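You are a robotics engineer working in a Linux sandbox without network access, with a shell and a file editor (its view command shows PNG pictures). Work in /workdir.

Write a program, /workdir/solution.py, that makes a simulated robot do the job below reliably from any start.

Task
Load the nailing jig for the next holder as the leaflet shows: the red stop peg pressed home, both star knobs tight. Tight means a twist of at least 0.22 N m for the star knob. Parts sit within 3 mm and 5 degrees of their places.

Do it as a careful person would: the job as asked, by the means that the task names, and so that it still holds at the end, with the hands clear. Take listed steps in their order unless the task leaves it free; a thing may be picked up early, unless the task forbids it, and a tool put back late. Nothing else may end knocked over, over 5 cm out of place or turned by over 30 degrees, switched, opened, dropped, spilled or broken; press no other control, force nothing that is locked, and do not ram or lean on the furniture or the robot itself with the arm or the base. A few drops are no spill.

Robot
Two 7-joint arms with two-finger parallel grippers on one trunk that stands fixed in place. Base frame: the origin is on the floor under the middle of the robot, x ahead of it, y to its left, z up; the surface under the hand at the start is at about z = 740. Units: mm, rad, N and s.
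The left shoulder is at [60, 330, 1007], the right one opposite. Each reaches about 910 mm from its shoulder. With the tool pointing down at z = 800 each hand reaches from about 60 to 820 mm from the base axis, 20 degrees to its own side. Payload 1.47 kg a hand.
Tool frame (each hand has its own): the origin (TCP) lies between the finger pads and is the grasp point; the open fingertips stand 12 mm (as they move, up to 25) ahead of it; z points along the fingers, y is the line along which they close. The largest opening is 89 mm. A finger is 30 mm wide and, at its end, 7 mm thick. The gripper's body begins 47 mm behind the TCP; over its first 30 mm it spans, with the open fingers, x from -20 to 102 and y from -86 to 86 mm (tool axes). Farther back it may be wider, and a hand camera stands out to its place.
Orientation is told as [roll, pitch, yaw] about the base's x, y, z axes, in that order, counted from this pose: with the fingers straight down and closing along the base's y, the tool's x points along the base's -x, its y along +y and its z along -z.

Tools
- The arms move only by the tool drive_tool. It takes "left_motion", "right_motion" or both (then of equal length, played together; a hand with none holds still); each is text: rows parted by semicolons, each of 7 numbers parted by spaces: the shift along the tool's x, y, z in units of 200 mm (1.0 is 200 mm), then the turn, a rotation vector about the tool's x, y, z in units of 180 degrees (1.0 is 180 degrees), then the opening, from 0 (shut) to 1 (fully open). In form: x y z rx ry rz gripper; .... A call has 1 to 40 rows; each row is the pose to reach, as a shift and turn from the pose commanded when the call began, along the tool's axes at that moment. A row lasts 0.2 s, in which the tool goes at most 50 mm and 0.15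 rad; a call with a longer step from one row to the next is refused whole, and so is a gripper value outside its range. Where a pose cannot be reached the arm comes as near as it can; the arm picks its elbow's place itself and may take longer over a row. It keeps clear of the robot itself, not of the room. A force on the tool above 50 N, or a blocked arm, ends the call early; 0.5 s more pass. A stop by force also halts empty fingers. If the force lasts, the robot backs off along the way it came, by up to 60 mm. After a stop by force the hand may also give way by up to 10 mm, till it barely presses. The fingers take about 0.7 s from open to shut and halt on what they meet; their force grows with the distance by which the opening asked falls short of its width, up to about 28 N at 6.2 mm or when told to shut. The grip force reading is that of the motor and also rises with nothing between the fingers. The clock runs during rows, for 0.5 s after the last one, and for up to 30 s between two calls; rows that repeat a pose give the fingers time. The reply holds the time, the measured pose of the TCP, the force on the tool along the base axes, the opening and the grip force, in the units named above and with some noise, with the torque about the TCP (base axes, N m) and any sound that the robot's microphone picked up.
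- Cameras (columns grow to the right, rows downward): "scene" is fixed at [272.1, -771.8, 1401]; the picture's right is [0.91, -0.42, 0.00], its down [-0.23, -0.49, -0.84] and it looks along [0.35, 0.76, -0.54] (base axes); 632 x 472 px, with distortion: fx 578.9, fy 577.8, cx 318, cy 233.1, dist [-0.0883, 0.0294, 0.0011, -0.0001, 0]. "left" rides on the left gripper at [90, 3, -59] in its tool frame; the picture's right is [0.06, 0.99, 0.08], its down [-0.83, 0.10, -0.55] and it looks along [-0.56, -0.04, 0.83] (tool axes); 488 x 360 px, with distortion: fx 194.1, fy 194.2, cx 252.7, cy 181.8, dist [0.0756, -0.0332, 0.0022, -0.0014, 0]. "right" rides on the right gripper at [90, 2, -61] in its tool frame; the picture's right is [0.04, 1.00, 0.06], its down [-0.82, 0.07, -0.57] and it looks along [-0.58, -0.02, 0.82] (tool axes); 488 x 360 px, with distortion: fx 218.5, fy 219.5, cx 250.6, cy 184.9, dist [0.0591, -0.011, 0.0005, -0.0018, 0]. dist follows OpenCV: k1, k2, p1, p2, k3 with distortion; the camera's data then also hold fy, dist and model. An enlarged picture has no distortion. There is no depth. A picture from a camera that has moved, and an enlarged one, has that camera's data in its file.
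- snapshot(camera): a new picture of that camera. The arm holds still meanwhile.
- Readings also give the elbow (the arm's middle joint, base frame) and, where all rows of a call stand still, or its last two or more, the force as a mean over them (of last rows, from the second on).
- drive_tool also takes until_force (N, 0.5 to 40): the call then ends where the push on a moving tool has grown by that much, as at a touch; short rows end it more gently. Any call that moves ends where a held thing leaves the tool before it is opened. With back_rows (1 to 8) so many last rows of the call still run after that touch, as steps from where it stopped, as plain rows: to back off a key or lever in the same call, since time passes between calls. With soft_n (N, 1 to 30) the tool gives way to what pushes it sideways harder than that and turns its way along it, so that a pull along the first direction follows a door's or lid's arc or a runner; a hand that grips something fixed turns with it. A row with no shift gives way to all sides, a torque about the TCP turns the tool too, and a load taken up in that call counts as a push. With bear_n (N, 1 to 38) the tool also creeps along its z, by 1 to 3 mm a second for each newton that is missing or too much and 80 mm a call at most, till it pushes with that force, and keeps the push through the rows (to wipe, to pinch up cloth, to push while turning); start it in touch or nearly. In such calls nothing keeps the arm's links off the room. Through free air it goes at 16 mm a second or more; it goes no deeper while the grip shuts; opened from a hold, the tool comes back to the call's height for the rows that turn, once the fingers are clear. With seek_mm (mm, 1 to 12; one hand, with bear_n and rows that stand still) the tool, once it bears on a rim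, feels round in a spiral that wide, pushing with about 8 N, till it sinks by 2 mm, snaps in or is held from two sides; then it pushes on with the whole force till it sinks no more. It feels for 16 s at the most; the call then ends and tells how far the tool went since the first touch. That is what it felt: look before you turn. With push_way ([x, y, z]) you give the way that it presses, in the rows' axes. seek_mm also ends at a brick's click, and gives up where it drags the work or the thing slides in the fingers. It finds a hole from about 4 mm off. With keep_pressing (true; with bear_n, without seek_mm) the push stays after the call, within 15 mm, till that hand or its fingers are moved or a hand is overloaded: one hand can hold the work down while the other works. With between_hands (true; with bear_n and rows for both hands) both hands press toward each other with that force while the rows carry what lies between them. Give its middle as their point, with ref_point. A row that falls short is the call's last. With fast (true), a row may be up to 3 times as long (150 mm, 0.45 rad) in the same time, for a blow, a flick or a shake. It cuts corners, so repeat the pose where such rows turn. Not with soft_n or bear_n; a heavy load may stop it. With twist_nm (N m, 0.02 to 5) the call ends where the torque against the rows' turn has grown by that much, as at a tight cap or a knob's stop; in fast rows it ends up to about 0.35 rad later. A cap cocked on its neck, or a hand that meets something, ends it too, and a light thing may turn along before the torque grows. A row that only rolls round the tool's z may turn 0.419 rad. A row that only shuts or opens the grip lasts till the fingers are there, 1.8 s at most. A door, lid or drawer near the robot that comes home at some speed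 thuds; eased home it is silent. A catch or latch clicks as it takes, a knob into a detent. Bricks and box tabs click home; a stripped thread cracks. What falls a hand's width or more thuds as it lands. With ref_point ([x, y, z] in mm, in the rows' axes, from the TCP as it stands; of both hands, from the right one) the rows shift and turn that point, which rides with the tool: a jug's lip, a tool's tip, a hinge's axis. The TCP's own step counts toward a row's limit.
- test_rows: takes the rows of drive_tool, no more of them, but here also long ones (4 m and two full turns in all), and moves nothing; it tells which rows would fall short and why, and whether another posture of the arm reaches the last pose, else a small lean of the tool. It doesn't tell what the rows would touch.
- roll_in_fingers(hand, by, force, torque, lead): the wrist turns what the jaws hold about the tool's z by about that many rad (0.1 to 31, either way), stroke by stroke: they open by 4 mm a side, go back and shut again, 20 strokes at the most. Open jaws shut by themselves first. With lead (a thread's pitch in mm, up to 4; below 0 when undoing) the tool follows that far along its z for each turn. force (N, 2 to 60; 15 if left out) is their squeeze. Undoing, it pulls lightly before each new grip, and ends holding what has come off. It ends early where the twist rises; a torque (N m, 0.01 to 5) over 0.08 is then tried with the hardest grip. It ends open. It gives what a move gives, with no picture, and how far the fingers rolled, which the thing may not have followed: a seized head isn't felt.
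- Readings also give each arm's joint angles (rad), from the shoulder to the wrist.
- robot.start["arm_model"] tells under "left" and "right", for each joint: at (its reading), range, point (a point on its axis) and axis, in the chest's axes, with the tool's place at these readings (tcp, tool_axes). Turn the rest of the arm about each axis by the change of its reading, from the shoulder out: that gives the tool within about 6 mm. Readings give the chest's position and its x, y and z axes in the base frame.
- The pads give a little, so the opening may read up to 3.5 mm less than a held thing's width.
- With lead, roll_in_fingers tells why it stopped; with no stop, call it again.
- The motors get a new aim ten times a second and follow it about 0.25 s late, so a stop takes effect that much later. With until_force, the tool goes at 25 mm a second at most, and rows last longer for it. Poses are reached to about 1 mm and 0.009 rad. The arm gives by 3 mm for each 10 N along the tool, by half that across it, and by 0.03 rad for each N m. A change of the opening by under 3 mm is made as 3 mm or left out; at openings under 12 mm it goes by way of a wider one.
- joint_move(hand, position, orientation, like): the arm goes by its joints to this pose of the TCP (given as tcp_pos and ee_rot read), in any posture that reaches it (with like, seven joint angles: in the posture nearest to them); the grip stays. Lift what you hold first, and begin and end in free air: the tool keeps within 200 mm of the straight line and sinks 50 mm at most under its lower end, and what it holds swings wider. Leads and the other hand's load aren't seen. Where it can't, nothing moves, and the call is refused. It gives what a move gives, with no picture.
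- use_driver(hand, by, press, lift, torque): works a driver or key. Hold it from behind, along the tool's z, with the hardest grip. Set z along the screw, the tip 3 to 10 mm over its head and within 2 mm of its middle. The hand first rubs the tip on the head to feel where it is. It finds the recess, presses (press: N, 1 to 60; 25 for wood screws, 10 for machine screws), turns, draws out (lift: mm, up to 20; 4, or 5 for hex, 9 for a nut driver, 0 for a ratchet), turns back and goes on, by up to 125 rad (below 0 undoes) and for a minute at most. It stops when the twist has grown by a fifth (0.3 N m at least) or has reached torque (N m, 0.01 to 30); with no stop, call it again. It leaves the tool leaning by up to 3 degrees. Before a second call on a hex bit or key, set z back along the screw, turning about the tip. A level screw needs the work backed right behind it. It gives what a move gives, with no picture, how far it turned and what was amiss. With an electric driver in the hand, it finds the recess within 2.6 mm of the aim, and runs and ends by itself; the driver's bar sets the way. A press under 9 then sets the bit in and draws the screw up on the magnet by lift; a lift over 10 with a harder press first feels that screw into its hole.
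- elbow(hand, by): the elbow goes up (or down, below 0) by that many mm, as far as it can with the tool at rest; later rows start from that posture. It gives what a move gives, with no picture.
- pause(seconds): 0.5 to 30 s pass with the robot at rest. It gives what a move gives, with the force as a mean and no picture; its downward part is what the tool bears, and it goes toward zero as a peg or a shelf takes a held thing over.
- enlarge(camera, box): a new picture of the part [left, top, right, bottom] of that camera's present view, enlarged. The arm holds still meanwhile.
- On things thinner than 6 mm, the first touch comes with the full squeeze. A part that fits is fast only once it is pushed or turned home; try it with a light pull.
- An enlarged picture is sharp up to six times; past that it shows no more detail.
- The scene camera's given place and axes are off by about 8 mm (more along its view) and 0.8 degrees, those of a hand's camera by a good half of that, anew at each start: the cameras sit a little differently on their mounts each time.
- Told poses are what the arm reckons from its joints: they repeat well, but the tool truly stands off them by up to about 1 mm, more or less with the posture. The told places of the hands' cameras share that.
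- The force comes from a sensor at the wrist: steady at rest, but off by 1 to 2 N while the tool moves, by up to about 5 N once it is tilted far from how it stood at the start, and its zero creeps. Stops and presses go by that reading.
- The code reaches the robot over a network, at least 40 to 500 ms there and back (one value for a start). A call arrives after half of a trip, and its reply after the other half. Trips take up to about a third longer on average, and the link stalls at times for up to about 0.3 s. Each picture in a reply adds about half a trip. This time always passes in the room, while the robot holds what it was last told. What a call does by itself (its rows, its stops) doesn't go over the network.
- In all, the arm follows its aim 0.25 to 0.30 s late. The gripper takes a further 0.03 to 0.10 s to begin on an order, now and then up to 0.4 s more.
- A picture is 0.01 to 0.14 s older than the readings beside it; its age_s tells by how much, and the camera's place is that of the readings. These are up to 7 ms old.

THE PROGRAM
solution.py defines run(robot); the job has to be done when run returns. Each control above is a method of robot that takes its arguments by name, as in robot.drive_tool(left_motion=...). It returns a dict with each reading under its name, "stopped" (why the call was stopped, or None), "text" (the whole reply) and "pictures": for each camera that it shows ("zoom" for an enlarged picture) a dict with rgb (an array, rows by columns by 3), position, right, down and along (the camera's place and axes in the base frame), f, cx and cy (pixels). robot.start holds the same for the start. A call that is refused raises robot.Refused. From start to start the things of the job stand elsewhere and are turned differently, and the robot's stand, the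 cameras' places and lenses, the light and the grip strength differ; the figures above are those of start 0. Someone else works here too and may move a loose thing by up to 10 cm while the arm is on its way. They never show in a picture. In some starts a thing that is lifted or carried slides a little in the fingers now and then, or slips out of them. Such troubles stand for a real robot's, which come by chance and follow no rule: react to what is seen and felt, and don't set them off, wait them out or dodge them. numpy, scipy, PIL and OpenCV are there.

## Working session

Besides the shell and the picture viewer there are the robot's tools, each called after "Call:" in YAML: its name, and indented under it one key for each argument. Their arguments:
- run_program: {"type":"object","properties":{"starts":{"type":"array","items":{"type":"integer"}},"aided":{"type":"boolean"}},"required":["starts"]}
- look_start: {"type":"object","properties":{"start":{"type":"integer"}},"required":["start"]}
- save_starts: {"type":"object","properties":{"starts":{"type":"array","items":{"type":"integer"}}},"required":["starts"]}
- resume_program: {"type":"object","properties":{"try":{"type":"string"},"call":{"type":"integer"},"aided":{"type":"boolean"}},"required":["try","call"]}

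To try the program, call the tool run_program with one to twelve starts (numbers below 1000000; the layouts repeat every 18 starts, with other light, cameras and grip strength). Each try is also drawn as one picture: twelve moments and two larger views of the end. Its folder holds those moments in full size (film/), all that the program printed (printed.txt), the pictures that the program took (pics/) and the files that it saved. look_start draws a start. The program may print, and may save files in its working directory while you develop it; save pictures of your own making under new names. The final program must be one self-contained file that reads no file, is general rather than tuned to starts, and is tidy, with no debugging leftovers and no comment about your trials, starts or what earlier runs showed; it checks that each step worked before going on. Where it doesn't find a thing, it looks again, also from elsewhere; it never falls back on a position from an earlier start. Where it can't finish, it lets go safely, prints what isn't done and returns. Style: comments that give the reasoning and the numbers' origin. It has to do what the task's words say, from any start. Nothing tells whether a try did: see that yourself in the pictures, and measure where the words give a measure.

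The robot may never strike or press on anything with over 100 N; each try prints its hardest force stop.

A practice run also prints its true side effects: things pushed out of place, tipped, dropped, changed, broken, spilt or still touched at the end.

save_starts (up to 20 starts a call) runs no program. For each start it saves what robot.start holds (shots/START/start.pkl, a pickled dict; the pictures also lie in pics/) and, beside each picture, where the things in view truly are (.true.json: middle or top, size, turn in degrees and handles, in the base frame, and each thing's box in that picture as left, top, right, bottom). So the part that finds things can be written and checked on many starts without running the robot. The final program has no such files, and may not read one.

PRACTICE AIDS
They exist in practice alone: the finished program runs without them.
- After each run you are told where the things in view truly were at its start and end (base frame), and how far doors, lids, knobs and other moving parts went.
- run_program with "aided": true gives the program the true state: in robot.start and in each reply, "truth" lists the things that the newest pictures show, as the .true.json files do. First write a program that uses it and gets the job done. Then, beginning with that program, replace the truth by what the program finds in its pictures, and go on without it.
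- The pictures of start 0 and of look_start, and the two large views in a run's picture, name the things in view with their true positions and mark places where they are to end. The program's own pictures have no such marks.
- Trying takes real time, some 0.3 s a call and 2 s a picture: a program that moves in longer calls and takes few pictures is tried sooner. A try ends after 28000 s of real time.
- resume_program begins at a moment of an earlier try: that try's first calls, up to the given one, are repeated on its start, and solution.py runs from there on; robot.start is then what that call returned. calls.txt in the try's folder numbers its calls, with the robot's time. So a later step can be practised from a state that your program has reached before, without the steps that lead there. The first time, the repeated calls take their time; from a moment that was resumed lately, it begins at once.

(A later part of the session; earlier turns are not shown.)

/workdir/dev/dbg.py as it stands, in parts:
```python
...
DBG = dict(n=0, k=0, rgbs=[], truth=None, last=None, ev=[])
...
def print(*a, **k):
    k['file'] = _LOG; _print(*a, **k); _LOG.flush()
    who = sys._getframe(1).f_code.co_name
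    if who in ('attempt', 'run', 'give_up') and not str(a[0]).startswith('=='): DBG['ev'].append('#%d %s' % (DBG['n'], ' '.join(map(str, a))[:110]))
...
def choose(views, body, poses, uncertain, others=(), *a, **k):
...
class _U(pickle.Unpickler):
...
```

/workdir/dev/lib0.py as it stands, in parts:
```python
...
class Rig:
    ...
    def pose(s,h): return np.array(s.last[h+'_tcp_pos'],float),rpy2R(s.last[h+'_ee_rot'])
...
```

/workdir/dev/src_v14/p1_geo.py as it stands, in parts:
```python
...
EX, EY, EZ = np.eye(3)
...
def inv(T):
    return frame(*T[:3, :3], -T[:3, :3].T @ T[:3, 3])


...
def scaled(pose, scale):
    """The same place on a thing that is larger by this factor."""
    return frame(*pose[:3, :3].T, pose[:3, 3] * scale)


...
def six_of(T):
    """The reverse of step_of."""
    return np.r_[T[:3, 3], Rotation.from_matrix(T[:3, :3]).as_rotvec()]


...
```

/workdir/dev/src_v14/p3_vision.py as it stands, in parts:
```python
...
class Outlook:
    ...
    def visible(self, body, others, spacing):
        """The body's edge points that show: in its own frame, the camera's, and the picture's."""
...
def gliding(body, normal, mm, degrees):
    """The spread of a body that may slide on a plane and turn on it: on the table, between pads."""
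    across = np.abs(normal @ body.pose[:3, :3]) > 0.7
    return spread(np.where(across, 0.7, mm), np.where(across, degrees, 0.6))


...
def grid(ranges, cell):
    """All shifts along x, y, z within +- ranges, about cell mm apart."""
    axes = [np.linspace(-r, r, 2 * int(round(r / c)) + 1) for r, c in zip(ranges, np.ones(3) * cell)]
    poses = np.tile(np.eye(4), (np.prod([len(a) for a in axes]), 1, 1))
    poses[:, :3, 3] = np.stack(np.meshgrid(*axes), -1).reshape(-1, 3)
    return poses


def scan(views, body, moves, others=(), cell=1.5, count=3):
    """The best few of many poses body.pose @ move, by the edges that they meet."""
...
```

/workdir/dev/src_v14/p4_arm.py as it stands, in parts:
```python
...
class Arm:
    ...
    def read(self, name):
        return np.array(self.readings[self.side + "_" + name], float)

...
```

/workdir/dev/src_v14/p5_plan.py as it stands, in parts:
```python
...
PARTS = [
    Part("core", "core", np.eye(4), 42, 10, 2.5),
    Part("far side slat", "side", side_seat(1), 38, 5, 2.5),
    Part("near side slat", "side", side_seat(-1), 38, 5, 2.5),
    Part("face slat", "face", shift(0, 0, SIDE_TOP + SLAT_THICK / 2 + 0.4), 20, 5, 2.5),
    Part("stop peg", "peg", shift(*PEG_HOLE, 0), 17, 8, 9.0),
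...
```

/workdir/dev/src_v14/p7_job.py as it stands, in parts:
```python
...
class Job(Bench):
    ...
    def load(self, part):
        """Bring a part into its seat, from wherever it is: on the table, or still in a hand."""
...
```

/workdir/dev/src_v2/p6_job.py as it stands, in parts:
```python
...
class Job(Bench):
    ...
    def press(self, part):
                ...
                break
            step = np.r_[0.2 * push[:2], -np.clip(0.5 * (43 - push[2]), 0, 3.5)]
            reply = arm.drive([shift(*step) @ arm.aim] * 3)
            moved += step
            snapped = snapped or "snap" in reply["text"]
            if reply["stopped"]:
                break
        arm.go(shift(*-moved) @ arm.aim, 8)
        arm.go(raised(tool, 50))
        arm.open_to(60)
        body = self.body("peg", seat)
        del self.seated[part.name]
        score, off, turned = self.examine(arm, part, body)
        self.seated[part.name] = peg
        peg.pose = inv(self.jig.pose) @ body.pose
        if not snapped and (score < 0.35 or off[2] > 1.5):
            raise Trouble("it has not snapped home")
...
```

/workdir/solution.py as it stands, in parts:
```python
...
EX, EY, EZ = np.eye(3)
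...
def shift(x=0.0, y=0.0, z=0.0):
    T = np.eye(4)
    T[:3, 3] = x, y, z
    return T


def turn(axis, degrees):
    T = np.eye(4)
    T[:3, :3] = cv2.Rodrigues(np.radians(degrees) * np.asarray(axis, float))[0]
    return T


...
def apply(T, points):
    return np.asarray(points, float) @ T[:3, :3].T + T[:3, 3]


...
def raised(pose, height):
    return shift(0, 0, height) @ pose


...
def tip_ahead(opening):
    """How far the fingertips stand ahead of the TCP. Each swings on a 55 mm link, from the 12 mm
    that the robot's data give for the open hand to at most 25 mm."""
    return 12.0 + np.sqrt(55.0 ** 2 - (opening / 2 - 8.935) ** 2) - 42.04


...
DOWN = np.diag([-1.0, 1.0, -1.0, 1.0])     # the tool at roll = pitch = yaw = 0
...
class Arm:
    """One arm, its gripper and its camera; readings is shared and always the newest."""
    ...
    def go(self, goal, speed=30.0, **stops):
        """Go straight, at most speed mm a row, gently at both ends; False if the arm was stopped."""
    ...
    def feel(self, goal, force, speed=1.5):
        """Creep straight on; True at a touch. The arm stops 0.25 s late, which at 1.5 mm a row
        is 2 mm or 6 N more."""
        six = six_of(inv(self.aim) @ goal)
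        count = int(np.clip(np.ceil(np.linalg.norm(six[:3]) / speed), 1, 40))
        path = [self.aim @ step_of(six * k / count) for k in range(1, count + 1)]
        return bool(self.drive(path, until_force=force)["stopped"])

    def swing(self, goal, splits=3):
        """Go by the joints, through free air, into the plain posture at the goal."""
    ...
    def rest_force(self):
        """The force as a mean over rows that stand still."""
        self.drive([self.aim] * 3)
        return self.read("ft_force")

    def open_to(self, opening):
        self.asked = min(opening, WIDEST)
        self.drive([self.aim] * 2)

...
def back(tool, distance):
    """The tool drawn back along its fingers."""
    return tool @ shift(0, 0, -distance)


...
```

View /workdir/dev/b167.png

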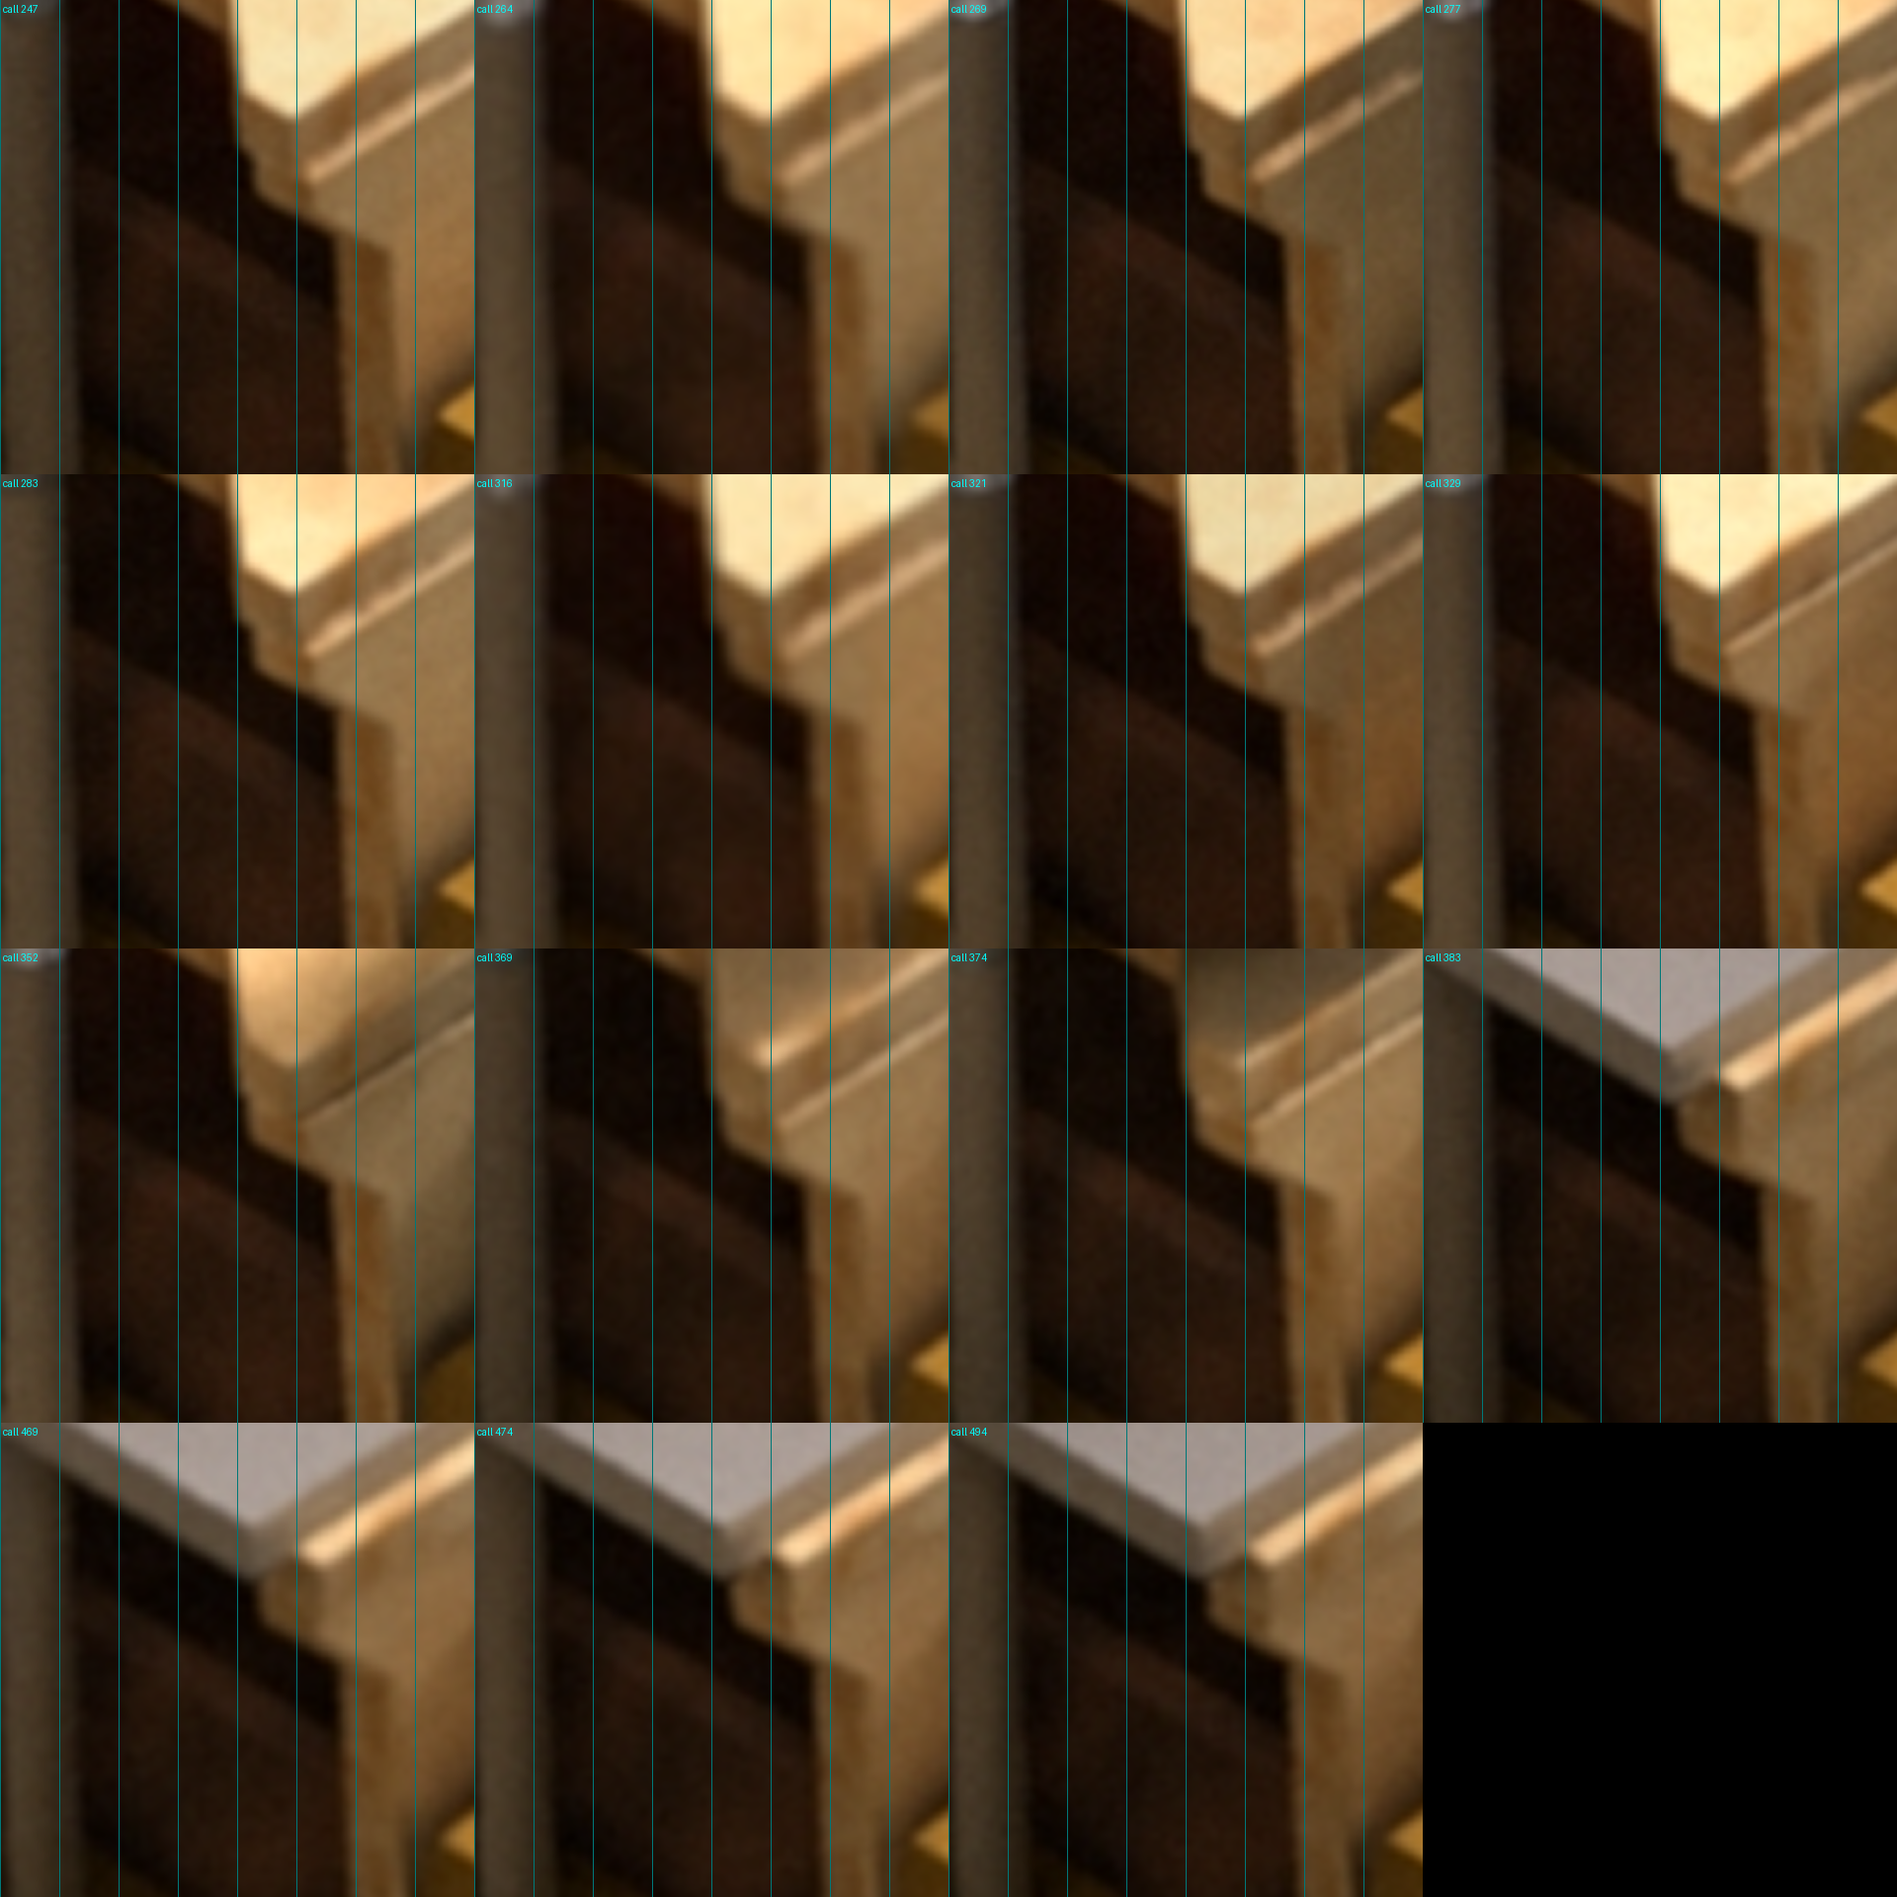

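```bash
cd /workdir; ls shots | tr '\n' ' '; ls shots/5 shots/5/pics; python - <<'EOF'
import json,glob
for f in glob.glob('/workdir/shots/5/**/*scene.true.json',recursive=True):
    d=json.load(open(f))
    for t in (d if isinstance(d,list) else d.get('things',d)): print(t)
EOF
ls dev; ls runs/056_start167/pics | grep -v zoom | head
```

```text
0 1 10 11 12 13 14 15 16 17 2 3 4 5 6 7 8 9 shots/5:
pics
start.pkl

shots/5/pics:
000_left.json
000_left.png
000_left.true.json
000_right.json
000_right.png
000_right.true.json
000_scene.json
000_scene.png
000_scene.true.json
{'name': 'side slat', 'centre': [701.0, 236.0, 771.0], 'size': [150.0, 7.0, 64.0], 'yaw': -91.0, 'tilt': 7, 'foot_top_z': [730.0, 812.0], 'box': [206, 127, 265, 181]}
{'name': 'side slat', 'centre': [614.0, 238.0, 771.0], 'size': [150.0, 7.0, 64.0], 'yaw': -91.0, 'tilt': 7, 'foot_top_z': [730.0, 812.0], 'box': [177, 158, 238, 211]}
{'name': 'tapered core', 'centre': [582.0, -315.0, 769.0], 'size': [116.0, 73.0, 56.0], 'yaw': -107.0, 'tilt': 0, 'foot_top_z': [741.0, 797.0], 'box': [404, 329, 454, 402]}
{'name': 'face slat', 'centre': [657.0, 236.0, 788.0], 'size': [152.0, 93.0, 7.0], 'yaw': -91.0, 'tilt': 90, 'foot_top_z': [736.0, 841.0], 'box': [188, 135, 252, 197]}
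{'name': 'nail guide', 'centre': [720.0, -287.0, 754.0], 'size': [166.0, 93.0, 27.0], 'yaw': -79.0, 'tilt': 0, 'foot_top_z': [741.0, 768.0], 'box': [400, 264, 493, 336]}
{'name': 'stop peg', 'centre': [486.0, 107.0, 796.0], 'size': [38.0, 38.0, 93.0], 'yaw': 165.0, 'tilt': 0, 'foot_top_z': [749.0, 842.0], 'box': [200, 254, 222, 278]}
{'name': 'star knob', 'centre': [496.0, -23.0, 749.0], 'size': [34.0, 34.0, 16.0], 'yaw': -81.0, 'tilt': 0, 'foot_top_z': [741.0, 757.0], 'box': [262, 302, 282, 319]}
{'name': 'star knob', 'centre': [479.0, -117.0, 749.0], 'size': [34.0, 34.0, 16.0], 'yaw': -70.0, 'tilt': 0, 'foot_top_z': [741.0, 757.0], 'box': [295, 338, 312, 357]}
{'name': 'peg block', 'centre': [486.0, 107.0, 751.0], 'size': [50.0, 50.0, 21.0], 'yaw': -126.0, 'tilt': 0, 'foot_top_z': [741.0, 762.0], 'box': [204, 258, 234, 292]}
{'name': 'slat stand', 'centre': [657.0, 236.0, 752.0], 'size': [177.0, 125.0, 23.0], 'yaw': -91.0, 'tilt': 0, 'foot_top_z': [741.0, 764.0], 'box': [172, 128, 276, 224]}
a.png
b.png
b161.png
b167.png
cal_test.py
calib.py
ck50.pkl
dbg.py
e.py
e1.py
e2.py
e3.py
e4.py
e5.py
ed.py
evset.py
final_v13.py
final_v14.py
geo.py
ident.py
idfing.py
idfing2.py
idjig.py
idjig2.py
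idparts.py
idslat.py
jig0.pkl
jig1.pkl
jig2.pkl
js.py
js2.py
keep0.pkl
keep1.pkl
kin.py
lf.py
lf2.py
lf3.py
lg.sh
lib0.py
mk.sh
mkset.py
mont.py
ms.py
off.py
ph.py
ph0.png
ph0_0.png
ph0_1.png
ph1.png
ph1_0.png
ph1_1.png
ph2.png
ph2.py
ph3.png
ph_0.txt
ph_1.txt
plan_test.py
rp.py
same.py
set0.pkl
set1.pkl
sheet.py
sheet0.png
sheet1.png
sheet2.png
src
src_v1
src_v10
src_v11
src_v12
src_v13
src_v14
src_v2
src_v3
src_v4
src_v5
src_v6
src_v7
src_v8
src_v9
st.py
t.py
t2.py
t3.py
t_block.py
t_core.py
t_core2.py
t_knob.py
t_knob2.py
t_knob3.py
t_orth.py
t_rack.py
t_scour.py
tj.py
tj2.py
top.py
util.py
x_drop.py
x_drop2.py
x_flip.py
x_torque.py
000_left.json
000_left.png
000_right.json
000_right.png
000_scene.json
000_scene.png
001_left.json
001_left.png
002_right.json
002_right.png
```

```bash
cd /workdir/dev; cat src/p3_vision.py | sed -n 1,288p
```

```text
# --------------------------------------------------------------------------
# Seeing. Light and colours vary, so things are known by their edges alone.
# --------------------------------------------------------------------------
class Body:
    """A shape at a pose: in the base frame, or in the tool frame of the arm that carries it."""

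    def __init__(self, shape, pose, scale=1.0, arm=None):
        self.shape, self.pose, self.scale, self.arm = shape, pose, scale, arm
        self.play = spread(2.5, 2)         # how far off the pose may be when it is next looked at
        self.kind = KINDS.get(shape)
        self.racked = False
        self.stray = False                 # it has fallen or was left lying askew

    def surface(self, spacing):
        return apply(self.pose, self.shape.surface(spacing) * self.scale)

    def matrix(self, view):
        """From the shape's own coordinates to those of the view's camera."""
        if self.arm is view.arm:
            T = inv(view.arm.mount @ view.arm.fix) @ self.pose
        else:
            T = inv(view.camera) @ (view.tools[self.arm] @ self.pose if self.arm else self.pose)
        return T @ np.diag([self.scale] * 3 + [1.0])


class Outlook:
    """What a hand's camera has before it, with the hands as they stand now."""

    def __init__(self, arm, arms):
        self.arm, self.told = arm, arm.tool @ arm.mount
        self.tools = {other: other.tool for other in arms}
        self.slack = np.eye(4)             # how far the arm truly stood off its told pose
        self.play = spread(0.5, 0.08)      # and how far it may have
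        self.f, self.centre = arm.lens["f"], np.array([arm.lens["cx"], arm.lens["cy"]])
        self.size = np.array(arm.lens["rgb"].shape[1::-1])
        self.fingers = Body(finger_shape(arm.opening), np.eye(4), arm=arm)
        self.screens = [Body(hand_shape(other.opening), np.eye(4), arm=other) for other in arms]
        self.screens += [Body(shape, np.eye(4), arm=other) for other in arms if other is not arm
                         for shape in (finger_shape(other.opening), other.camera)]

    @property
    def camera(self):
        return self.told @ self.slack @ self.arm.fix

    def project(self, q):
        return self.centre + self.f * q[..., :2] / np.maximum(q[..., 2:], 1.0)

    def visible(self, body, others, spacing):
        """The body's edge points that show: in its own frame, the camera's, and the picture's."""
        samples, T = body.shape.samples(spacing), body.matrix(self)
        q = apply(T, samples["point"])
        at = self.project(q)
        along = samples["along"] @ T[:3, :3].T
        along = along[:, :2] - q[:, :2] / np.maximum(q[:, 2:], 1.0) * along[:, 2:]
        shown = np.flatnonzero(
            faces_us(samples, q @ T[:3, :3]) & (q[:, 2] > 20) & (np.linalg.norm(along, axis=1) > 0.25)
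            & np.all((at > 4) & (at < self.size - 5), axis=1))
        cover = dict.fromkeys([body, self.fingers, *others, *self.screens])
        faces = np.concatenate([apply(b.matrix(self), b.shape.triangles()) for b in cover])
        shown = shown[~hidden(q[shown], faces)]
        return samples["point"][shown], q[shown], at[shown], unit(along[shown])


class View(Outlook):
    """An enlarged picture; those have no distortion."""

    def __init__(self, arm, arms, picture):
        super().__init__(arm, arms)
        self.told = camera_pose(picture)
        self.f, self.centre = picture["f"], np.array([picture["cx"], picture["cy"]])
        self.lens = np.array([[self.f, 0, self.centre[0]], [0, self.f, self.centre[1]], [0, 0, 1]])
        self.stand = (arm, *np.round(arm.aim[:3, 3]))    # views from one stand share its slack
        self.rgb = np.asarray(picture["rgb"])
        self.size = np.array(self.rgb.shape[1::-1])
        # The square root evens out contrast and grain between bright and dark parts.
        self.image = cv2.GaussianBlur(np.sqrt(255.0 * (self.rgb.astype(np.float32) + 4)), (0, 0), 0.8)
        self.grain = float(np.median(np.linalg.norm(self.image[2:] - self.image[:-2], axis=2))) / 2

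    def without(self, bodies):
        """The image with these bodies and the hands blanked out."""
        mask = np.zeros(self.image.shape[:2], np.uint8)
        for body in (*bodies, self.fingers, *self.screens):
            faces = apply(body.matrix(self), body.shape.triangles())
            for face in self.project(faces[faces[..., 2].min(1) > 10]):
                cv2.fillConvexPoly(mask, np.round(face).astype(np.int32), 1)
        return np.where(mask[..., None], np.float32(np.nan), self.image)

    def top_view(self, image, corner, cell, size):
        """The image as it lies on the x-y plane of the corner's frame, in cells of (x, y) mm."""
        warp = self.lens @ (inv(self.camera) @ corner)[:3, [0, 1, 3]] * (*cell, 1)
        return cv2.warpPerspective(image, warp, size, borderValue=[np.nan] * 3,
                                   flags=cv2.INTER_LINEAR | cv2.WARP_INVERSE_MAP)

    def edges_near(self, at, along, reach):
        """Colour steps across each edge point, within reach px: their offsets and strengths 0..1."""
        normal = np.c_[-along[:, 1], along[:, 0]]
        offsets = np.arange(-reach - 2.0, reach + 2.5)
        profile = 0.0
        for aside in (-2, 0, 2):
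            grid = ((at + aside * along)[:, None] + offsets[:, None] * normal[:, None]).astype(np.float32)
            profile += cv2.remap(self.image, grid, None, cv2.INTER_CUBIC, borderMode=cv2.BORDER_REPLICATE)
        slope = np.linalg.norm(profile[:, 2:] - profile[:, :-2], axis=2) / 6
        before, peak, after = slope[:, :-2], slope[:, 1:-1], slope[:, 2:]
        # A step counts once it stands out from the grain, and in full at some five times that.
        strength = np.clip((peak - 1.2 * self.grain) / (4 * self.grain + 4), 0, 1)
        strength *= (peak > before) & (peak >= after)
        place = offsets[2:-2] + 0.5 * (before - after) / np.minimum(before - 2 * peak + after, -1e-6)
        return normal, place, strength


def faces_us(samples, rays):
    """An edge shows if one of its faces does; on a rounded surface, if just one does."""
    front = np.einsum("nkj,nj->nk", samples["normals"], rays) < 0
    return np.where(samples["smooth"], front[:, 0] != front[:, 1], front.any(1))


def hidden(points, faces):
    """Which points (camera frame) lie more than 0.8 mm behind one of the triangles."""
    normal = np.cross(faces[:, 1] - faces[:, 0], faces[:, 2] - faces[:, 0])
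    faces = faces[(normal * faces[:, 0]).sum(1) < -1e-3]
    if not len(faces) or not len(points):
        return np.zeros(len(points), bool)
    solve = np.linalg.inv(faces.transpose(0, 2, 1)).astype(np.float32)
    a, b, c = (points.astype(np.float32) @ solve[:, i].T for i in range(3))
    behind = a + b + c > 1 + 0.8 / np.linalg.norm(points, axis=1, keepdims=True)
    return ((a >= 0) & (b >= 0) & (c >= 0) & behind).any(1)


def gliding(body, normal, mm, degrees):
    """The spread of a body that may slide on a plane and turn on it: on the table, between pads."""
    across = np.abs(normal @ body.pose[:3, :3]) > 0.7
    return spread(np.where(across, 0.7, mm), np.where(across, degrees, 0.6))


def fit(views, free, others=(), reaches=(3, 2, 1.2, 0.8), calibrate=False, spacing=1.5):
    """Move the free bodies {body: spread} until their edges lie on those of the pictures.

    Others only hide them. Reaches tell, round by round, how many mm away an edge is looked for.
    The first view's told pose counts as true. With calibrate, the first body's scale and the
    cameras' places on the hands are fitted too, helped by the fingers, whose place is known.
    """
    bodies, arms = list(free), list(dict.fromkeys(view.arm for view in views))
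    stands = {}
    for view in views:
        stands.setdefault(view.stand, []).append(view)
    stands = list(stands.values())
    # The camera's mount is told to 5 mm (more along its view) and 0.5 degrees.
    prior = np.concatenate([free[body] for body in bodies]
                           + [stand[0].play * (1.0 if k else 1e-4) for k, stand in enumerate(stands)]
                           + [part * (1.0 if calibrate else 1e-5)
                              for part in [spread([5, 5, 10], 0.5)] * len(arms) + [np.array([0.05])]])
    mounts = 6 * (len(bodies) + len(stands))
    total = np.zeros(len(prior))
    for reach in reaches:
        rows, places, strengths = [], [], []
        for k, stand in enumerate(stands):
            for view in stand:
                for i, body in enumerate(bodies + [view.fingers] * calibrate):
                    own, q, at, along = view.visible(body, [*bodies, *others], spacing)
                    if len(q) < 4:
                        continue
                    mm = np.median(q[:, 2]) / view.f
                    normal, place, strength = view.edges_near(at, along, int(max(3, reach / mm + 1)))
                    # How far an edge moves across itself, in mm, when its point moves.
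                    pull = np.c_[normal, -(normal * q[:, :2]).sum(1) / q[:, 2]] * view.f * mm / q[:, 2:]
                    by_camera = -np.c_[pull, np.cross(q, pull)]
                    J = np.zeros((len(q), len(prior)))
                    J[:, mounts + 6 * arms.index(view.arm):][:, :6] = by_camera
                    if body.arm is not view.arm:
                        J[:, 6 * (len(bodies) + k):][:, :6] = by_camera
                    if i < len(bodies):
                        pull = pull @ body.matrix(view)[:3, :3]
                        J[:, 6 * i:][:, :6] = np.c_[pull / body.scale, np.cross(own, pull)]
                        J[:, -1] = (pull * own).sum(1) * (i == 0)
                    best = np.argsort(-strength * np.exp(-0.5 * (place * mm / reach) ** 2), axis=1)[:, :3]
                    rows.append(J)
                    places.append(np.take_along_axis(place, best, 1) * mm)
                    strengths.append(np.take_along_axis(strength, best, 1))
        if not rows:
            return
        J, places, strengths = (np.concatenate(v) for v in (rows, places, strengths))
        step, every = np.zeros(len(prior)), np.arange(len(J))
        for width in np.geomspace(reach / 2, reach / 5, 6):
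            # Each point takes its likeliest edge; far ones count less as the width shrinks.
            misses = places - (J @ step)[:, None]
            weights = strengths / (1 + (misses / width) ** 2) ** 2
            pick = weights.argmax(1)
            weight = weights[every, pick] * spacing / (15 * width ** 2)   # 15 mm of edge err alike
            step += np.linalg.solve((J.T * weight) @ J + np.diag(prior ** -2.0),
                                    J.T @ (weight * misses[every, pick]) - (total + step) / prior ** 2)
        total += step
        for i, body in enumerate(bodies):
            body.pose = body.pose @ step_of(step[6 * i:])
        for k, stand in enumerate(stands):
            for view in stand:
                view.slack = view.slack @ step_of(step[6 * (len(bodies) + k):])
        if calibrate:
            bodies[0].scale *= 1 + step[-1]
            for k, arm in enumerate(arms):
                arm.fix = arm.fix @ step_of(step[mounts + 6 * k:])


def support(views, body, others=(), crosswise=False):
    """How well the pictures bear a body out, 0..1: the edge strength found on its edges, less
    what is found beside them, as on any grained surface. With crosswise, only edges count that
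    run across most of the others. A short piece of edge proves little, so some mm more count as
    not found."""
    spacing = 1.5
    found, count = 0.0, (60 if crosswise else 20) / spacing
    for view in views:
        _, q, at, along = view.visible(body, others, spacing)
        if len(q):
            near = np.maximum(0.35 * view.f / q[:, 2:], 0.8)
            _, place, strength = view.edges_near(at, along, int(4 * near.max() + 1))
            strength = np.minimum(2 * strength, 1.0)     # a faint edge in the right place counts in full
            on = (strength * (np.abs(place) < near)).max(1)
            beside = (strength * (np.abs(np.abs(place) - 3.5 * near) < near / 2)).max(1)
            counts = ~(crosswise & (np.abs(along @ np.linalg.eigh(along.T @ along)[1][:, 1]) > 0.9))
            found, count = found + counts @ (on - 0.5 * beside), count + counts.sum()
    return found / count


def edge_field(image):
    """Per pixel a complex number: twice the direction of the colour step, its strength 0..1."""
    gx, gy = (np.nan_to_num(cv2.Sobel(image, -1, *d) / 8) for d in ((1, 0), (0, 1)))
    double = ((gx * gx - gy * gy).sum(2) + 2j * (gx * gy).sum(2)).astype(np.complex64)
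    size = np.sqrt(np.abs(double))
    return double / (size * (size + 3.0) + 1e-6)


def agreement(field, heading):
    """Strength times cos^8 of the angle to an edge of this heading (rad), less its mean."""
    size = np.abs(field) + 1e-6
    cosine = (field * np.exp(-2j * np.asarray(heading)).astype(np.complex64)).real / size
    return size * ((0.5 - 0.5 * cosine) ** 4 - 0.27)


def grid(ranges, cell):
    """All shifts along x, y, z within +- ranges, about cell mm apart."""
    axes = [np.linspace(-r, r, 2 * int(round(r / c)) + 1) for r, c in zip(ranges, np.ones(3) * cell)]
    poses = np.tile(np.eye(4), (np.prod([len(a) for a in axes]), 1, 1))
    poses[:, :3, 3] = np.stack(np.meshgrid(*axes), -1).reshape(-1, 3)
    return poses


def scan(views, body, moves, others=(), cell=1.5, count=3):
    """The best few of many poses body.pose @ move, by the edges that they meet."""
    scores = np.zeros(len(moves))
    for view in views:
        own, q, _, along = view.visible(body, others, 2.0)
        if len(q) < 4:
            continue
        thin = slice(None, None, len(q) // 150 + 1)
        shrink = min(1.0, np.median(q[:, 2]) / view.f / (0.7 * cell))
        field = edge_field(cv2.resize(view.image, None, fx=shrink, fy=shrink, interpolation=cv2.INTER_AREA))
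        T = body.matrix(view) @ np.diag([1 / body.scale] * 3 + [1.0]) @ moves
        q = (own[thin] * body.scale) @ T[:, :3, :3].transpose(0, 2, 1) + T[:, None, :3, 3]
        at = np.floor((view.project(q) + 0.5) * shrink).astype(int)
        inside = np.all((at >= 0) & (at < field.shape[::-1]), axis=2)
        met = field[at[..., 1] * inside, at[..., 0] * inside] * inside
        scores += agreement(met, np.arctan2(along[thin, 1], along[thin, 0])).sum(1) * thin.step
    corners = body.shape.corners() @ moves[:, :3, :3].transpose(0, 2, 1) + moves[:, None, :3, 3]
    found = []
    for _ in range(count):
        best = scores.argmax()
        found.append(body.pose @ moves[best])
        scores[np.abs(corners - corners[best]).max((1, 2)) < 1.7 * cell] = -np.inf
    return found


def choose(views, body, poses, uncertain, others=(), reaches=(3, 2, 1.2, 0.8)):
    """Fit the body from each of these poses and keep the one borne out best; gives its support.
    The first is the likeliest: another has to be clearly better."""
    results = []
    for pose, move in product(poses, [np.eye(4)] + body.shape.rivals):
        body.pose = pose @ scaled(move, body.scale)
        for view in views:
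            view.slack = np.eye(4)
        fit(views, {body: uncertain}, others, reaches)
        results.append((support(views, body, others), body.pose, [view.slack for view in views]))
    best, body.pose, slacks = max(results, key=lambda result: result[0] + 0.03 * (result is results[0]))
    for view, slack in zip(views, slacks):
        view.slack = slack
    return best
```

```bash
cd /workdir; cmp solution.py dev/final_v14.py && echo "solution = v14"; ls runs/04[789]*/dump/*examine_guide* 2>/dev/null | wc -l; cat dev/off.py | head -50; sed -n 172,184p dev/src/p2_shapes.py; cat dev/x_drop.py | head -40
```

```text
solution = v14
36
# offline helpers: rebuild Views from saved shots
import pickle,time,json,sys
exec(''.join(open('/workdir/dev/src/'+f).read() for f in('p1_geo.py','p2_shapes.py','p3_vision.py','p4_arm.py')))
from util import mont
np.set_printoptions(precision=2,suppress=True,linewidth=170)
class FA:
    def __init__(s,side): s.side=side; s.fix=np.eye(4); s.mount=None
def load(path):
    S=pickle.load(open(path,'rb')); arms={h:FA(h) for h in('left','right')}; out=[]
    for d in S:
        for h,a in arms.items(): a.tool=d['tools'][h]; a.opening=d['openings'][h]
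        a=arms[d['hand']]
        if a.mount is None: a.mount=inv(a.tool)@camera_pose(d); a.lens=d
        v=View(a,list(arms.values()),d); v.tag=d['tag']; out.append(v)
    return arms,out
def draw(v,bodies,sc=1,others=()):
    im=cv2.resize((255*(v.rgb/255)**.8).astype(np.uint8),None,fx=sc,fy=sc,interpolation=cv2.INTER_CUBIC)
    for b in bodies:
        _,q,uv,t=v.visible(b,[*bodies,*others],2.)
        for p in (uv+.5)*sc-.5: cv2.circle(im,(int(p[0]*16),int(p[1]*16)),8,(0,255,255),-1,cv2.LINE_AA,4)
    return im
def truth(i):
    T={}
    for c in ('scene','left','right'):
        for t in json.load(open(f'/workdir/shots/{i}/pics/000_{c}.true.json'))['things']: T[(t['name'],)+tuple(t['centre'])]=t
    return list(T.values())
    outline = [(x + 14, z + 11), (x - 15, z - 6), (40, -150), (40, -190), (x + 38, z - 25)]
    return Shape().prism(outline, -18, 18, shift(0, y, 0) @ UPRIGHT)


SHAPES = {
    "jig": jig_shape(), "core": core_shape(), "guide": guide_shape(), "knob": knob_shape(),
    "peg": peg_shape(), "rack": rack_shape(),
    "leaflet": Shape().prism(oblong(260, 0.5), 0, 330),
    "block": Shape().prism(oblong(26.25, 26.25), 0, BLOCK_TOP),
    "side": slat_shape(76.69, SIDE_HALF, SIDE_TAPER, (3.5, 3.3), (-65.8, 65.8), (17.59, 10.29)),
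    "face": slat_shape(79.65, FACE_HALF, TAPER, (5.5, 5.2), (-66.56, 65.91), (27.0, 16.2)),
}
KINDS = {shape: kind for kind, shape in SHAPES.items()}
_pick = Job.pick; _done = set()
def _dpick(self, way, body):
    arm = _pick(self, way, body)
    key = DBG['step']
    if key not in _done and key in CFG.get('drop', range(20)):
        _done.add(key)
        if CFG.get('H'): arm.go(raised(arm.aim, CFG['H']))
        load, arm.load = arm.load, None
        arm.open_to(arm.opening + 4); arm.load = load
        DBG['ev'].append('DROP %s' % body.kind)
        arm.open_to(0)
    return arm
Job.pick = _dpick
```

```bash
cd /workdir/dev; head -20 t_knob3.py; cat > t_under.py <<'EOF'
import glob,os,sys
os.makedirs('/tmp/w',exist_ok=True); os.chdir('/tmp/w')
CFG={}
exec(''.join(open(f).read() for f in sorted(glob.glob('/workdir/dev/src/p*.py')))+open('/workdir/dev/dbg.py').read())
DBG['robot']=None; choose=_choose; fit=_fit; print=_print
for f in sorted(glob.glob('/workdir/runs/04[789]*/dump/*examine_guide*')):
    d=_U(open(f,'rb')).load()
    views,guide,others=d['views'],d['body'],d['others']
    sg=choose(views,guide,d['poses'],d['uncertain'],others)
    face=[b for b in others if b.kind=='face'][0]; jig=[b for b in others if b.kind=='jig'][0]
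    rest=[b for b in others if b is not face]+[guide]
    seat=jig.pose@scaled(PARTS[3].seat,jig.scale); before=six_of(inv(seat)@face.pose)
    n=[len(v.visible(face,rest,1.5)[1]) for v in views]
    s=choose(views,face,[face.pose,seat,*scan(views,face,grid((3.6,3.6,0),1.2),rest)],gliding(face,EZ,2,2),rest)
    o=six_of(inv(seat)@face.pose)
    print(f.split('/')[3],n,'%.2f %.2f'%(sg,s),before[:3].round(1),o[:3].round(1),np.degrees(o[3:]).round(1),flush=True)
EOF
timeout 560 python t_under.py
```

```text
__name__='x'
exec(open('t_knob2.py').read())
import random
random.seed(1)
fs=random.sample([f for f in glob.glob('/workdir/runs/030*/dump/*knob.pkl') if 'relief' not in f],70)
flip=lambda b:shift(0,0,23.1*b.scale)@turn(EX,180)
old=SHAPES['knob']; old.rivals=old.rivals[:5]
S={w:mk(6.0,8.6,.88,1.2,w=w) for w in (1,3)}
def both(V,b,O,P,unc):
    r=[]
    for w in S:
        b.shape=S[w]
        r+= [choose(V,b,[P],unc,O), max(choose(V,b,[P@m],unc,O) for m in (flip(b),shift(0,0,17.1*b.scale)@turn(EX,180)))]
    return np.array(r)
for V,b,O,P in D: print('FLIPPED',both(V,b,O,P,spread(2.5,2)))
R=[]
for f in fs:
    d=load(f); V,b,O=d['views'],d['body'],d['others']
    s=choose(V,b,d['poses'],d['uncertain'],O)
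    if s<.4: continueTraceback (most recent call last):
  File "/workdir/dev/t_under.py", line 9, in <module>
    sg=choose(views,guide,d['poses'],d['uncertain'],others)
  File "<string>", line 691, in choose
  File "<string>", line 575, in fit
  File "<string>", line 514, in edges_near
    return sqrt(add.reduce(s, axis=axis, keepdims=keepdims))
                ~~~~~~~~~~^^^^^^^^^^^^^^^^^^^^^^^^^^^^^^^^^
numpy.exceptions.AxisError: axis 2 is out of bounds for array of dimension 2
```

```bash
cd /workdir/dev; python - <<'EOF'
s=open('t_under.py').read()
s=s.replace("    sg=choose","    for v in views: v.image=cv2.GaussianBlur(np.sqrt(255.0*(v.rgb.astype(np.float32)+4)),(0,0),0.8)\n    sg=choose")
open('t_under.py','w').write(s)
EOF
timeout 560 python t_under.py
```

```text
047_start106 [0, 0, 0, 246] 0.72 0.73 [0.1 0.1 0.1] [1.1 0.9 0.7] [ 0.1 -0.  -0.2]
047_start107 [0, 0, 0, 241] 0.76 0.76 [-0.2 -0.1  0.3] [0.2 1.1 0.7] [-0.6  0.4  0.3]
047_start108 [0, 0, 0, 233] 0.73 0.42 [ 0.  -0.1  0.3] [-4.6  1.3  0.3] [ 0.8 -0.4  0.2]
047_start109 [0, 0, 0, 244] 0.65 0.63 [-0.3 -0.3  0.1] [1.  1.3 0.5] [0.2 0.2 0.1]
047_start110 [0, 0, 0, 245] 0.78 0.71 [-0.1  0.1  0.3] [3.5 0.7 0.4] [0.6 0.  0. ]
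047_start111 [0, 0, 0, 129] 0.73 0.77 [0.  0.4 0. ] [1.4 1.  0.8] [-0.9 -0.4 -0.1]
047_start112 [0, 0, 0, 137] 0.77 0.74 [-0.2  0.8  0.4] [2.  1.4 0.3] [-0.7 -0.1 -0.1]
047_start113 [0, 0, 0, 219] 0.73 0.70 [0.  0.  0.4] [3.4 0.5 0.3] [ 0.4 -0.   0.1]
047_start114 [0, 0, 0, 132] 0.69 0.64 [-0.7  0.7  0.3] [-0.7  0.7  0.3] [ 0.2 -0.5  0.5]
047_start115 [0, 0, 0, 250] 0.74 0.67 [0.1 0.7 0.5] [0.7 1.3 0.3] [-0.3  0.2  0.2]
047_start116 [0, 0, 0, 242] 0.70 0.69 [-0.   0.1  0.2] [0.4 1.2 0.3] [ 0.6 -0.  -0.2]
047_start117 [0, 0, 0, 243] 0.77 0.70 [ 0.6 -0.3  0.3] [1.2 1.2 0.4] [ 0.3 -0.1  0.1]
048_start118 [0, 0, 0, 242] 0.74 0.59 [-0.3 -0.2  0.2] [1.  0.9 0.4] [0.4 0.  0.1]
048_start119 [0, 0, 0, 239] 0.77 0.65 [-0.7 -0.2  0.3] [1.4 0.8 0.2] [ 0.5 -0.1 -0.3]
048_start120 [0, 0, 0, 246] 0.75 0.62 [-0.  -0.1  0.2] [-2.   1.6  0.1] [ 0.4 -0.2 -0.5]
048_start121 [0, 0, 0, 242] 0.69 0.65 [1.1 0.1 0.2] [2.4 2.  0.2] [ 0.2  0.1 -0.1]
048_start122 [0, 0, 0, 240] 0.73 0.75 [ 0.9 -0.3  0.2] [1.5 2.  0.1] [0.  0.1 0. ]
048_start123 [0, 0, 0, 239] 0.76 0.66 [ 0.1  0.4 -0.1] [-3.   1.8 -0.2] [ 0.7 -0.4 -0.2]
048_start124 [0, 0, 0, 226] 0.72 0.54 [-0.   0.2  0.3] [1.3 0.6 0.5] [-0.1 -0.2 -0.4]
048_start125 [0, 0, 0, 131] 0.72 0.77 [-0.3  0.4  0.5] [0.2 1.4 0.2] [ 0.3 -0.2  0.1]
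048_start126 [24, 53, 55, 132] 0.77 0.81 [-0.1  0.6  0.6] [0.2 0.7 0.3] [ 0.4 -0.1  0.1]
048_start127 [0, 0, 0, 229] 0.72 0.40 [-0.4  0.7  0.4] [0.1 1.3 0.7] [-0.2 -0.2  0.1]
048_start128 [0, 0, 0, 240] 0.76 0.75 [ 0.4 -0.4  0.5] [5.  0.5 0.3] [ 0.1  0.  -0. ]
048_start129 [0, 0, 0, 239] 0.76 0.75 [ 0.  -0.1  0.1] [0.4 1.3 0.5] [-0.6  0.   0.2]
049_start130 [0, 0, 0, 192] 0.78 0.55 [0.4 0.  0.8] [2.8 0.7 0.5] [-0.3 -0.4 -0.3]
049_start131 [0, 0, 0, 165] 0.75 0.66 [0.5 0.3 0.4] [3.  0.6 0.8] [-0.2 -0.3  0.1]
049_start132 [0, 0, 0, 134] 0.73 0.63 [-0.2  0.1  0.7] [-0.1 -1.7  1.3] [-1.4 -0.1 -0.1]
049_start133 [0, 0, 0, 244] 0.77 0.82 [-0.1  0.2  0.1] [1.1 1.5 0.1] [0.7 0.1 0.3]
049_start134 [0, 0, 0, 242] 0.72 0.66 [-0.4 -0.3  0.3] [-0.  -0.1  0.3] [ 0.3 -0.2 -0.3]
049_start135 [0, 0, 0, 236] 0.77 0.33 [-1.4  0.3  0.4] [-1.3  1.1  0.4] [0.4 0.1 0.4]
049_start136 [0, 0, 0, 211] 0.77 0.44 [0.2 0.3 0.2] [-0.3  0.9  0.1] [0.  0.2 0. ]
049_start137 [0, 0, 0, 247] 0.72 0.64 [-0.4  0.3  0.3] [1.3 1.5 0.6] [-0.1 -0.2  0.3]
049_start138 [0, 0, 0, 201] 0.74 0.44 [0.  0.2 0.3] [-1.9 -0.1  0.6] [-0.1  0.   0.4]
049_start139 [0, 0, 0, 156] 0.74 0.53 [0.7 0.5 0.2] [1.6 1.  0.5] [-180.    -0.8    0.4]
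049_start140 [0, 0, 0, 239] 0.72 0.68 [-0.1  0.3 -0. ] [-0.8  0.7 -0.1] [0.5 0.1 0.1]
049_start141 [0, 0, 0, 143] 0.78 0.60 [-0.7  0.6  0.3] [0.7 0.6 0.3] [-0.1 -0.3 -0.2]
```

```bash
cd /workdir; for s in 175 177; do echo $s; awk '$1>215 && $1<275{printf "%s %s | ", $1,substr($4,1,3)} END{print ""}' runs/056_start$s/calls.txt; done
cat > dev/x_limit.py <<'EOF'

def run(robot):
    readings = dict(robot.start)
    arms = [Arm(robot, readings, s) for s in ("left", "right")]
    arm = min(arms, key=lambda a: a.tool[2, 3])
    x, y, z, yaw, s = WHERE
    J = shift(x, y, z) @ turn(EZ, yaw)
    arm.open_to(0)
    p = apply(J, [0, 41.9 * s + 24, 0])
    tool = shift(p[0], p[1], z - 2 + tip_ahead(0)) @ turn(EZ, yaw + 90) @ DOWN
    arm.go(raised(arm.aim, 40))
    arm.swing(raised(tool, 70))
    print(arm.feel(tool, 4, 3), arm.tool[:3, 3])
    print(arm.feel(shift(*-18 * J[:3, 1]) @ tool, 3, 0.6), arm.tool[:3, 3], arm.rest_force())
    arm.go(tool, 5)
    arm.go(raised(tool, 150))
EOF
(cat dev/final_v14.py dev/x_limit.py; echo "WHERE=(663,-69,842,-96,1.018)") > solution.py
```

```text
175
216 enl | 217 dri | 218 enl | 219 enl | 220 enl | 221 enl | 222 dri | 223 dri | 224 dri | 225 dri | 226 dri | 227 enl | 228 enl | 229 enl | 230 enl | 231 joi | 232 dri | 233 enl | 234 enl | 235 dri | 236 enl | 237 enl | 238 dri | 239 dri | 240 dri | 241 dri | 242 dri | 243 joi | 244 enl | 245 enl | 246 enl | 247 enl | 248 dri | 249 enl | 250 enl | 251 enl | 252 enl | 253 dri | 254 dri | 255 dri | 256 dri | 257 enl | 258 enl | 259 enl | 260 enl | 261 dri | 262 joi | 263 dri | 264 dri | 265 dri | 266 dri | 267 dri | 268 dri | 269 dri | 270 dri | 271 dri | 272 dri | 273 dri | 274 dri | 
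177
216 dri | 217 dri | 218 dri | 219 dri | 220 dri | 221 joi | 222 enl | 223 enl | 224 enl | 225 enl | 226 dri | 227 enl | 228 enl | 229 enl | 230 enl | 231 dri | 232 dri | 233 dri | 234 dri | 235 enl | 236 enl | 237 enl | 238 enl | 239 dri | 240 joi | 241 dri | 242 dri | 243 dri | 244 dri | 245 dri | 246 dri | 247 dri | 248 dri | 249 dri | 250 dri | 251 dri | 252 dri | 253 dri | 254 dri | 255 dri | 256 enl | 257 enl | 258 enl | 259 enl | 260 joi | 261 dri | 262 enl | 263 enl | 264 dri | 265 enl | 266 enl | 267 dri | 268 dri | 269 dri | 270 dri | 271 dri | 272 joi | 273 enl | 274 enl | 
```

```bash
cd /workdir; awk '$1>272 && $1<290{printf "%s %s | ", $1,substr($4,1,3)} END{print ""}' runs/056_start175/calls.txt; (cat dev/final_v14.py dev/x_limit.py; echo "WHERE=(672,-31,838,-93,0.924)") > solution.py
```

```text
273 dri | 274 dri | 275 dri | 276 dri | 277 enl | 278 enl | 279 enl | 280 enl | 281 joi | 282 dri | 283 enl | 284 enl | 285 dri | 286 enl | 287 enl | 288 dri | 289 dri | 
```

Call:
resume_program:
  try: "056_start177"
  call: 255

```text
start 177: the program crashed; ended at 456 s after 4 calls; force stops 0; side effects: none; picture: runs/063_start177/film.png
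truly, at the start (base frame, mm): side slat middle [682.0, 247.0, 778.0], turned -111.0 degrees; side slat middle [604.0, 278.0, 778.0], turned -111.0 degrees; tapered core middle [526.0, -290.0, 776.0], turned -93.0 degrees; face slat middle [642.0, 261.0, 795.0], turned -111.0 degrees; nail guide middle [703.0, -281.0, 762.0], turned -59.0 degrees; stop peg middle [482.0, 89.0, 802.0], turned 84.0 degrees; star knob middle [500.0, -30.0, 757.0], turned -133.0 degrees; star knob middle [483.0, -99.0, 757.0], turned -98.0 degrees; peg block middle [482.0, 89.0, 759.0], turned -103.0 degrees; slat stand middle [642.0, 262.0, 760.0], turned -111.0 degrees
truly, at the end (base frame, mm): side slat middle [707.0, -33.0, 804.0], turned -97.0 degrees; side slat middle [637.0, -29.0, 804.0], turned -88.0 degrees; tapered core middle [672.0, -31.0, 793.0], turned -93.0 degrees; face slat middle [672.0, -31.0, 838.0], turned -92.0 degrees; nail guide middle [703.0, -281.0, 762.0], turned -59.0 degrees; stop peg middle [614.0, -29.0, 799.0], turned 82.0 degrees; star knob middle [500.0, -30.0, 757.0], turned -133.0 degrees; star knob middle [483.0, -99.0, 757.0], turned -98.0 degrees; peg block middle [482.0, 89.0, 759.0], turned -103.0 degrees; leaflet middle [944.0, 20.0, 892.0], turned -99.0 degrees; slat stand middle [642.0, 262.0, 760.0], turned -111.0 degrees
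Traceback (most recent call last):
  File "solution.py", line 2166, in run
    arm.swing(raised(tool, 70))
    ~~~~~~~~~^^^^^^^^^^^^^^^^^^
  File "solution.py", line 974, in swing
    raise Trouble("a pose is out of the %s arm's reach" % self.side)
<run_path>.Trouble: a pose is out of the right arm's reach
```

```bash
cd /workdir; python - <<'EOF'
s=open('dev/x_limit.py').read()
s=s.replace("    tool = shift(p[0], p[1], z - 2 + tip_ahead(0)) @ turn(EZ, yaw + 90) @ DOWN\n",
"    tool = back(shift(p[0], p[1], z - 2) @ turn(EY, -10) @ turn(EZ, yaw) @ DOWN, tip_ahead(0))\n")
s=s.replace("41.9 * s + 24","41.9 * s + 15").replace("raised(tool, 70)","raised(tool, 50)").replace("-18 * J","-15 * J")
open('dev/x_limit.py','w').write(s)
EOF
(cat dev/final_v14.py dev/x_limit.py; echo "WHERE=(672,-31,838,-93,0.924)") > solution.py
```

```text
(no output)
```

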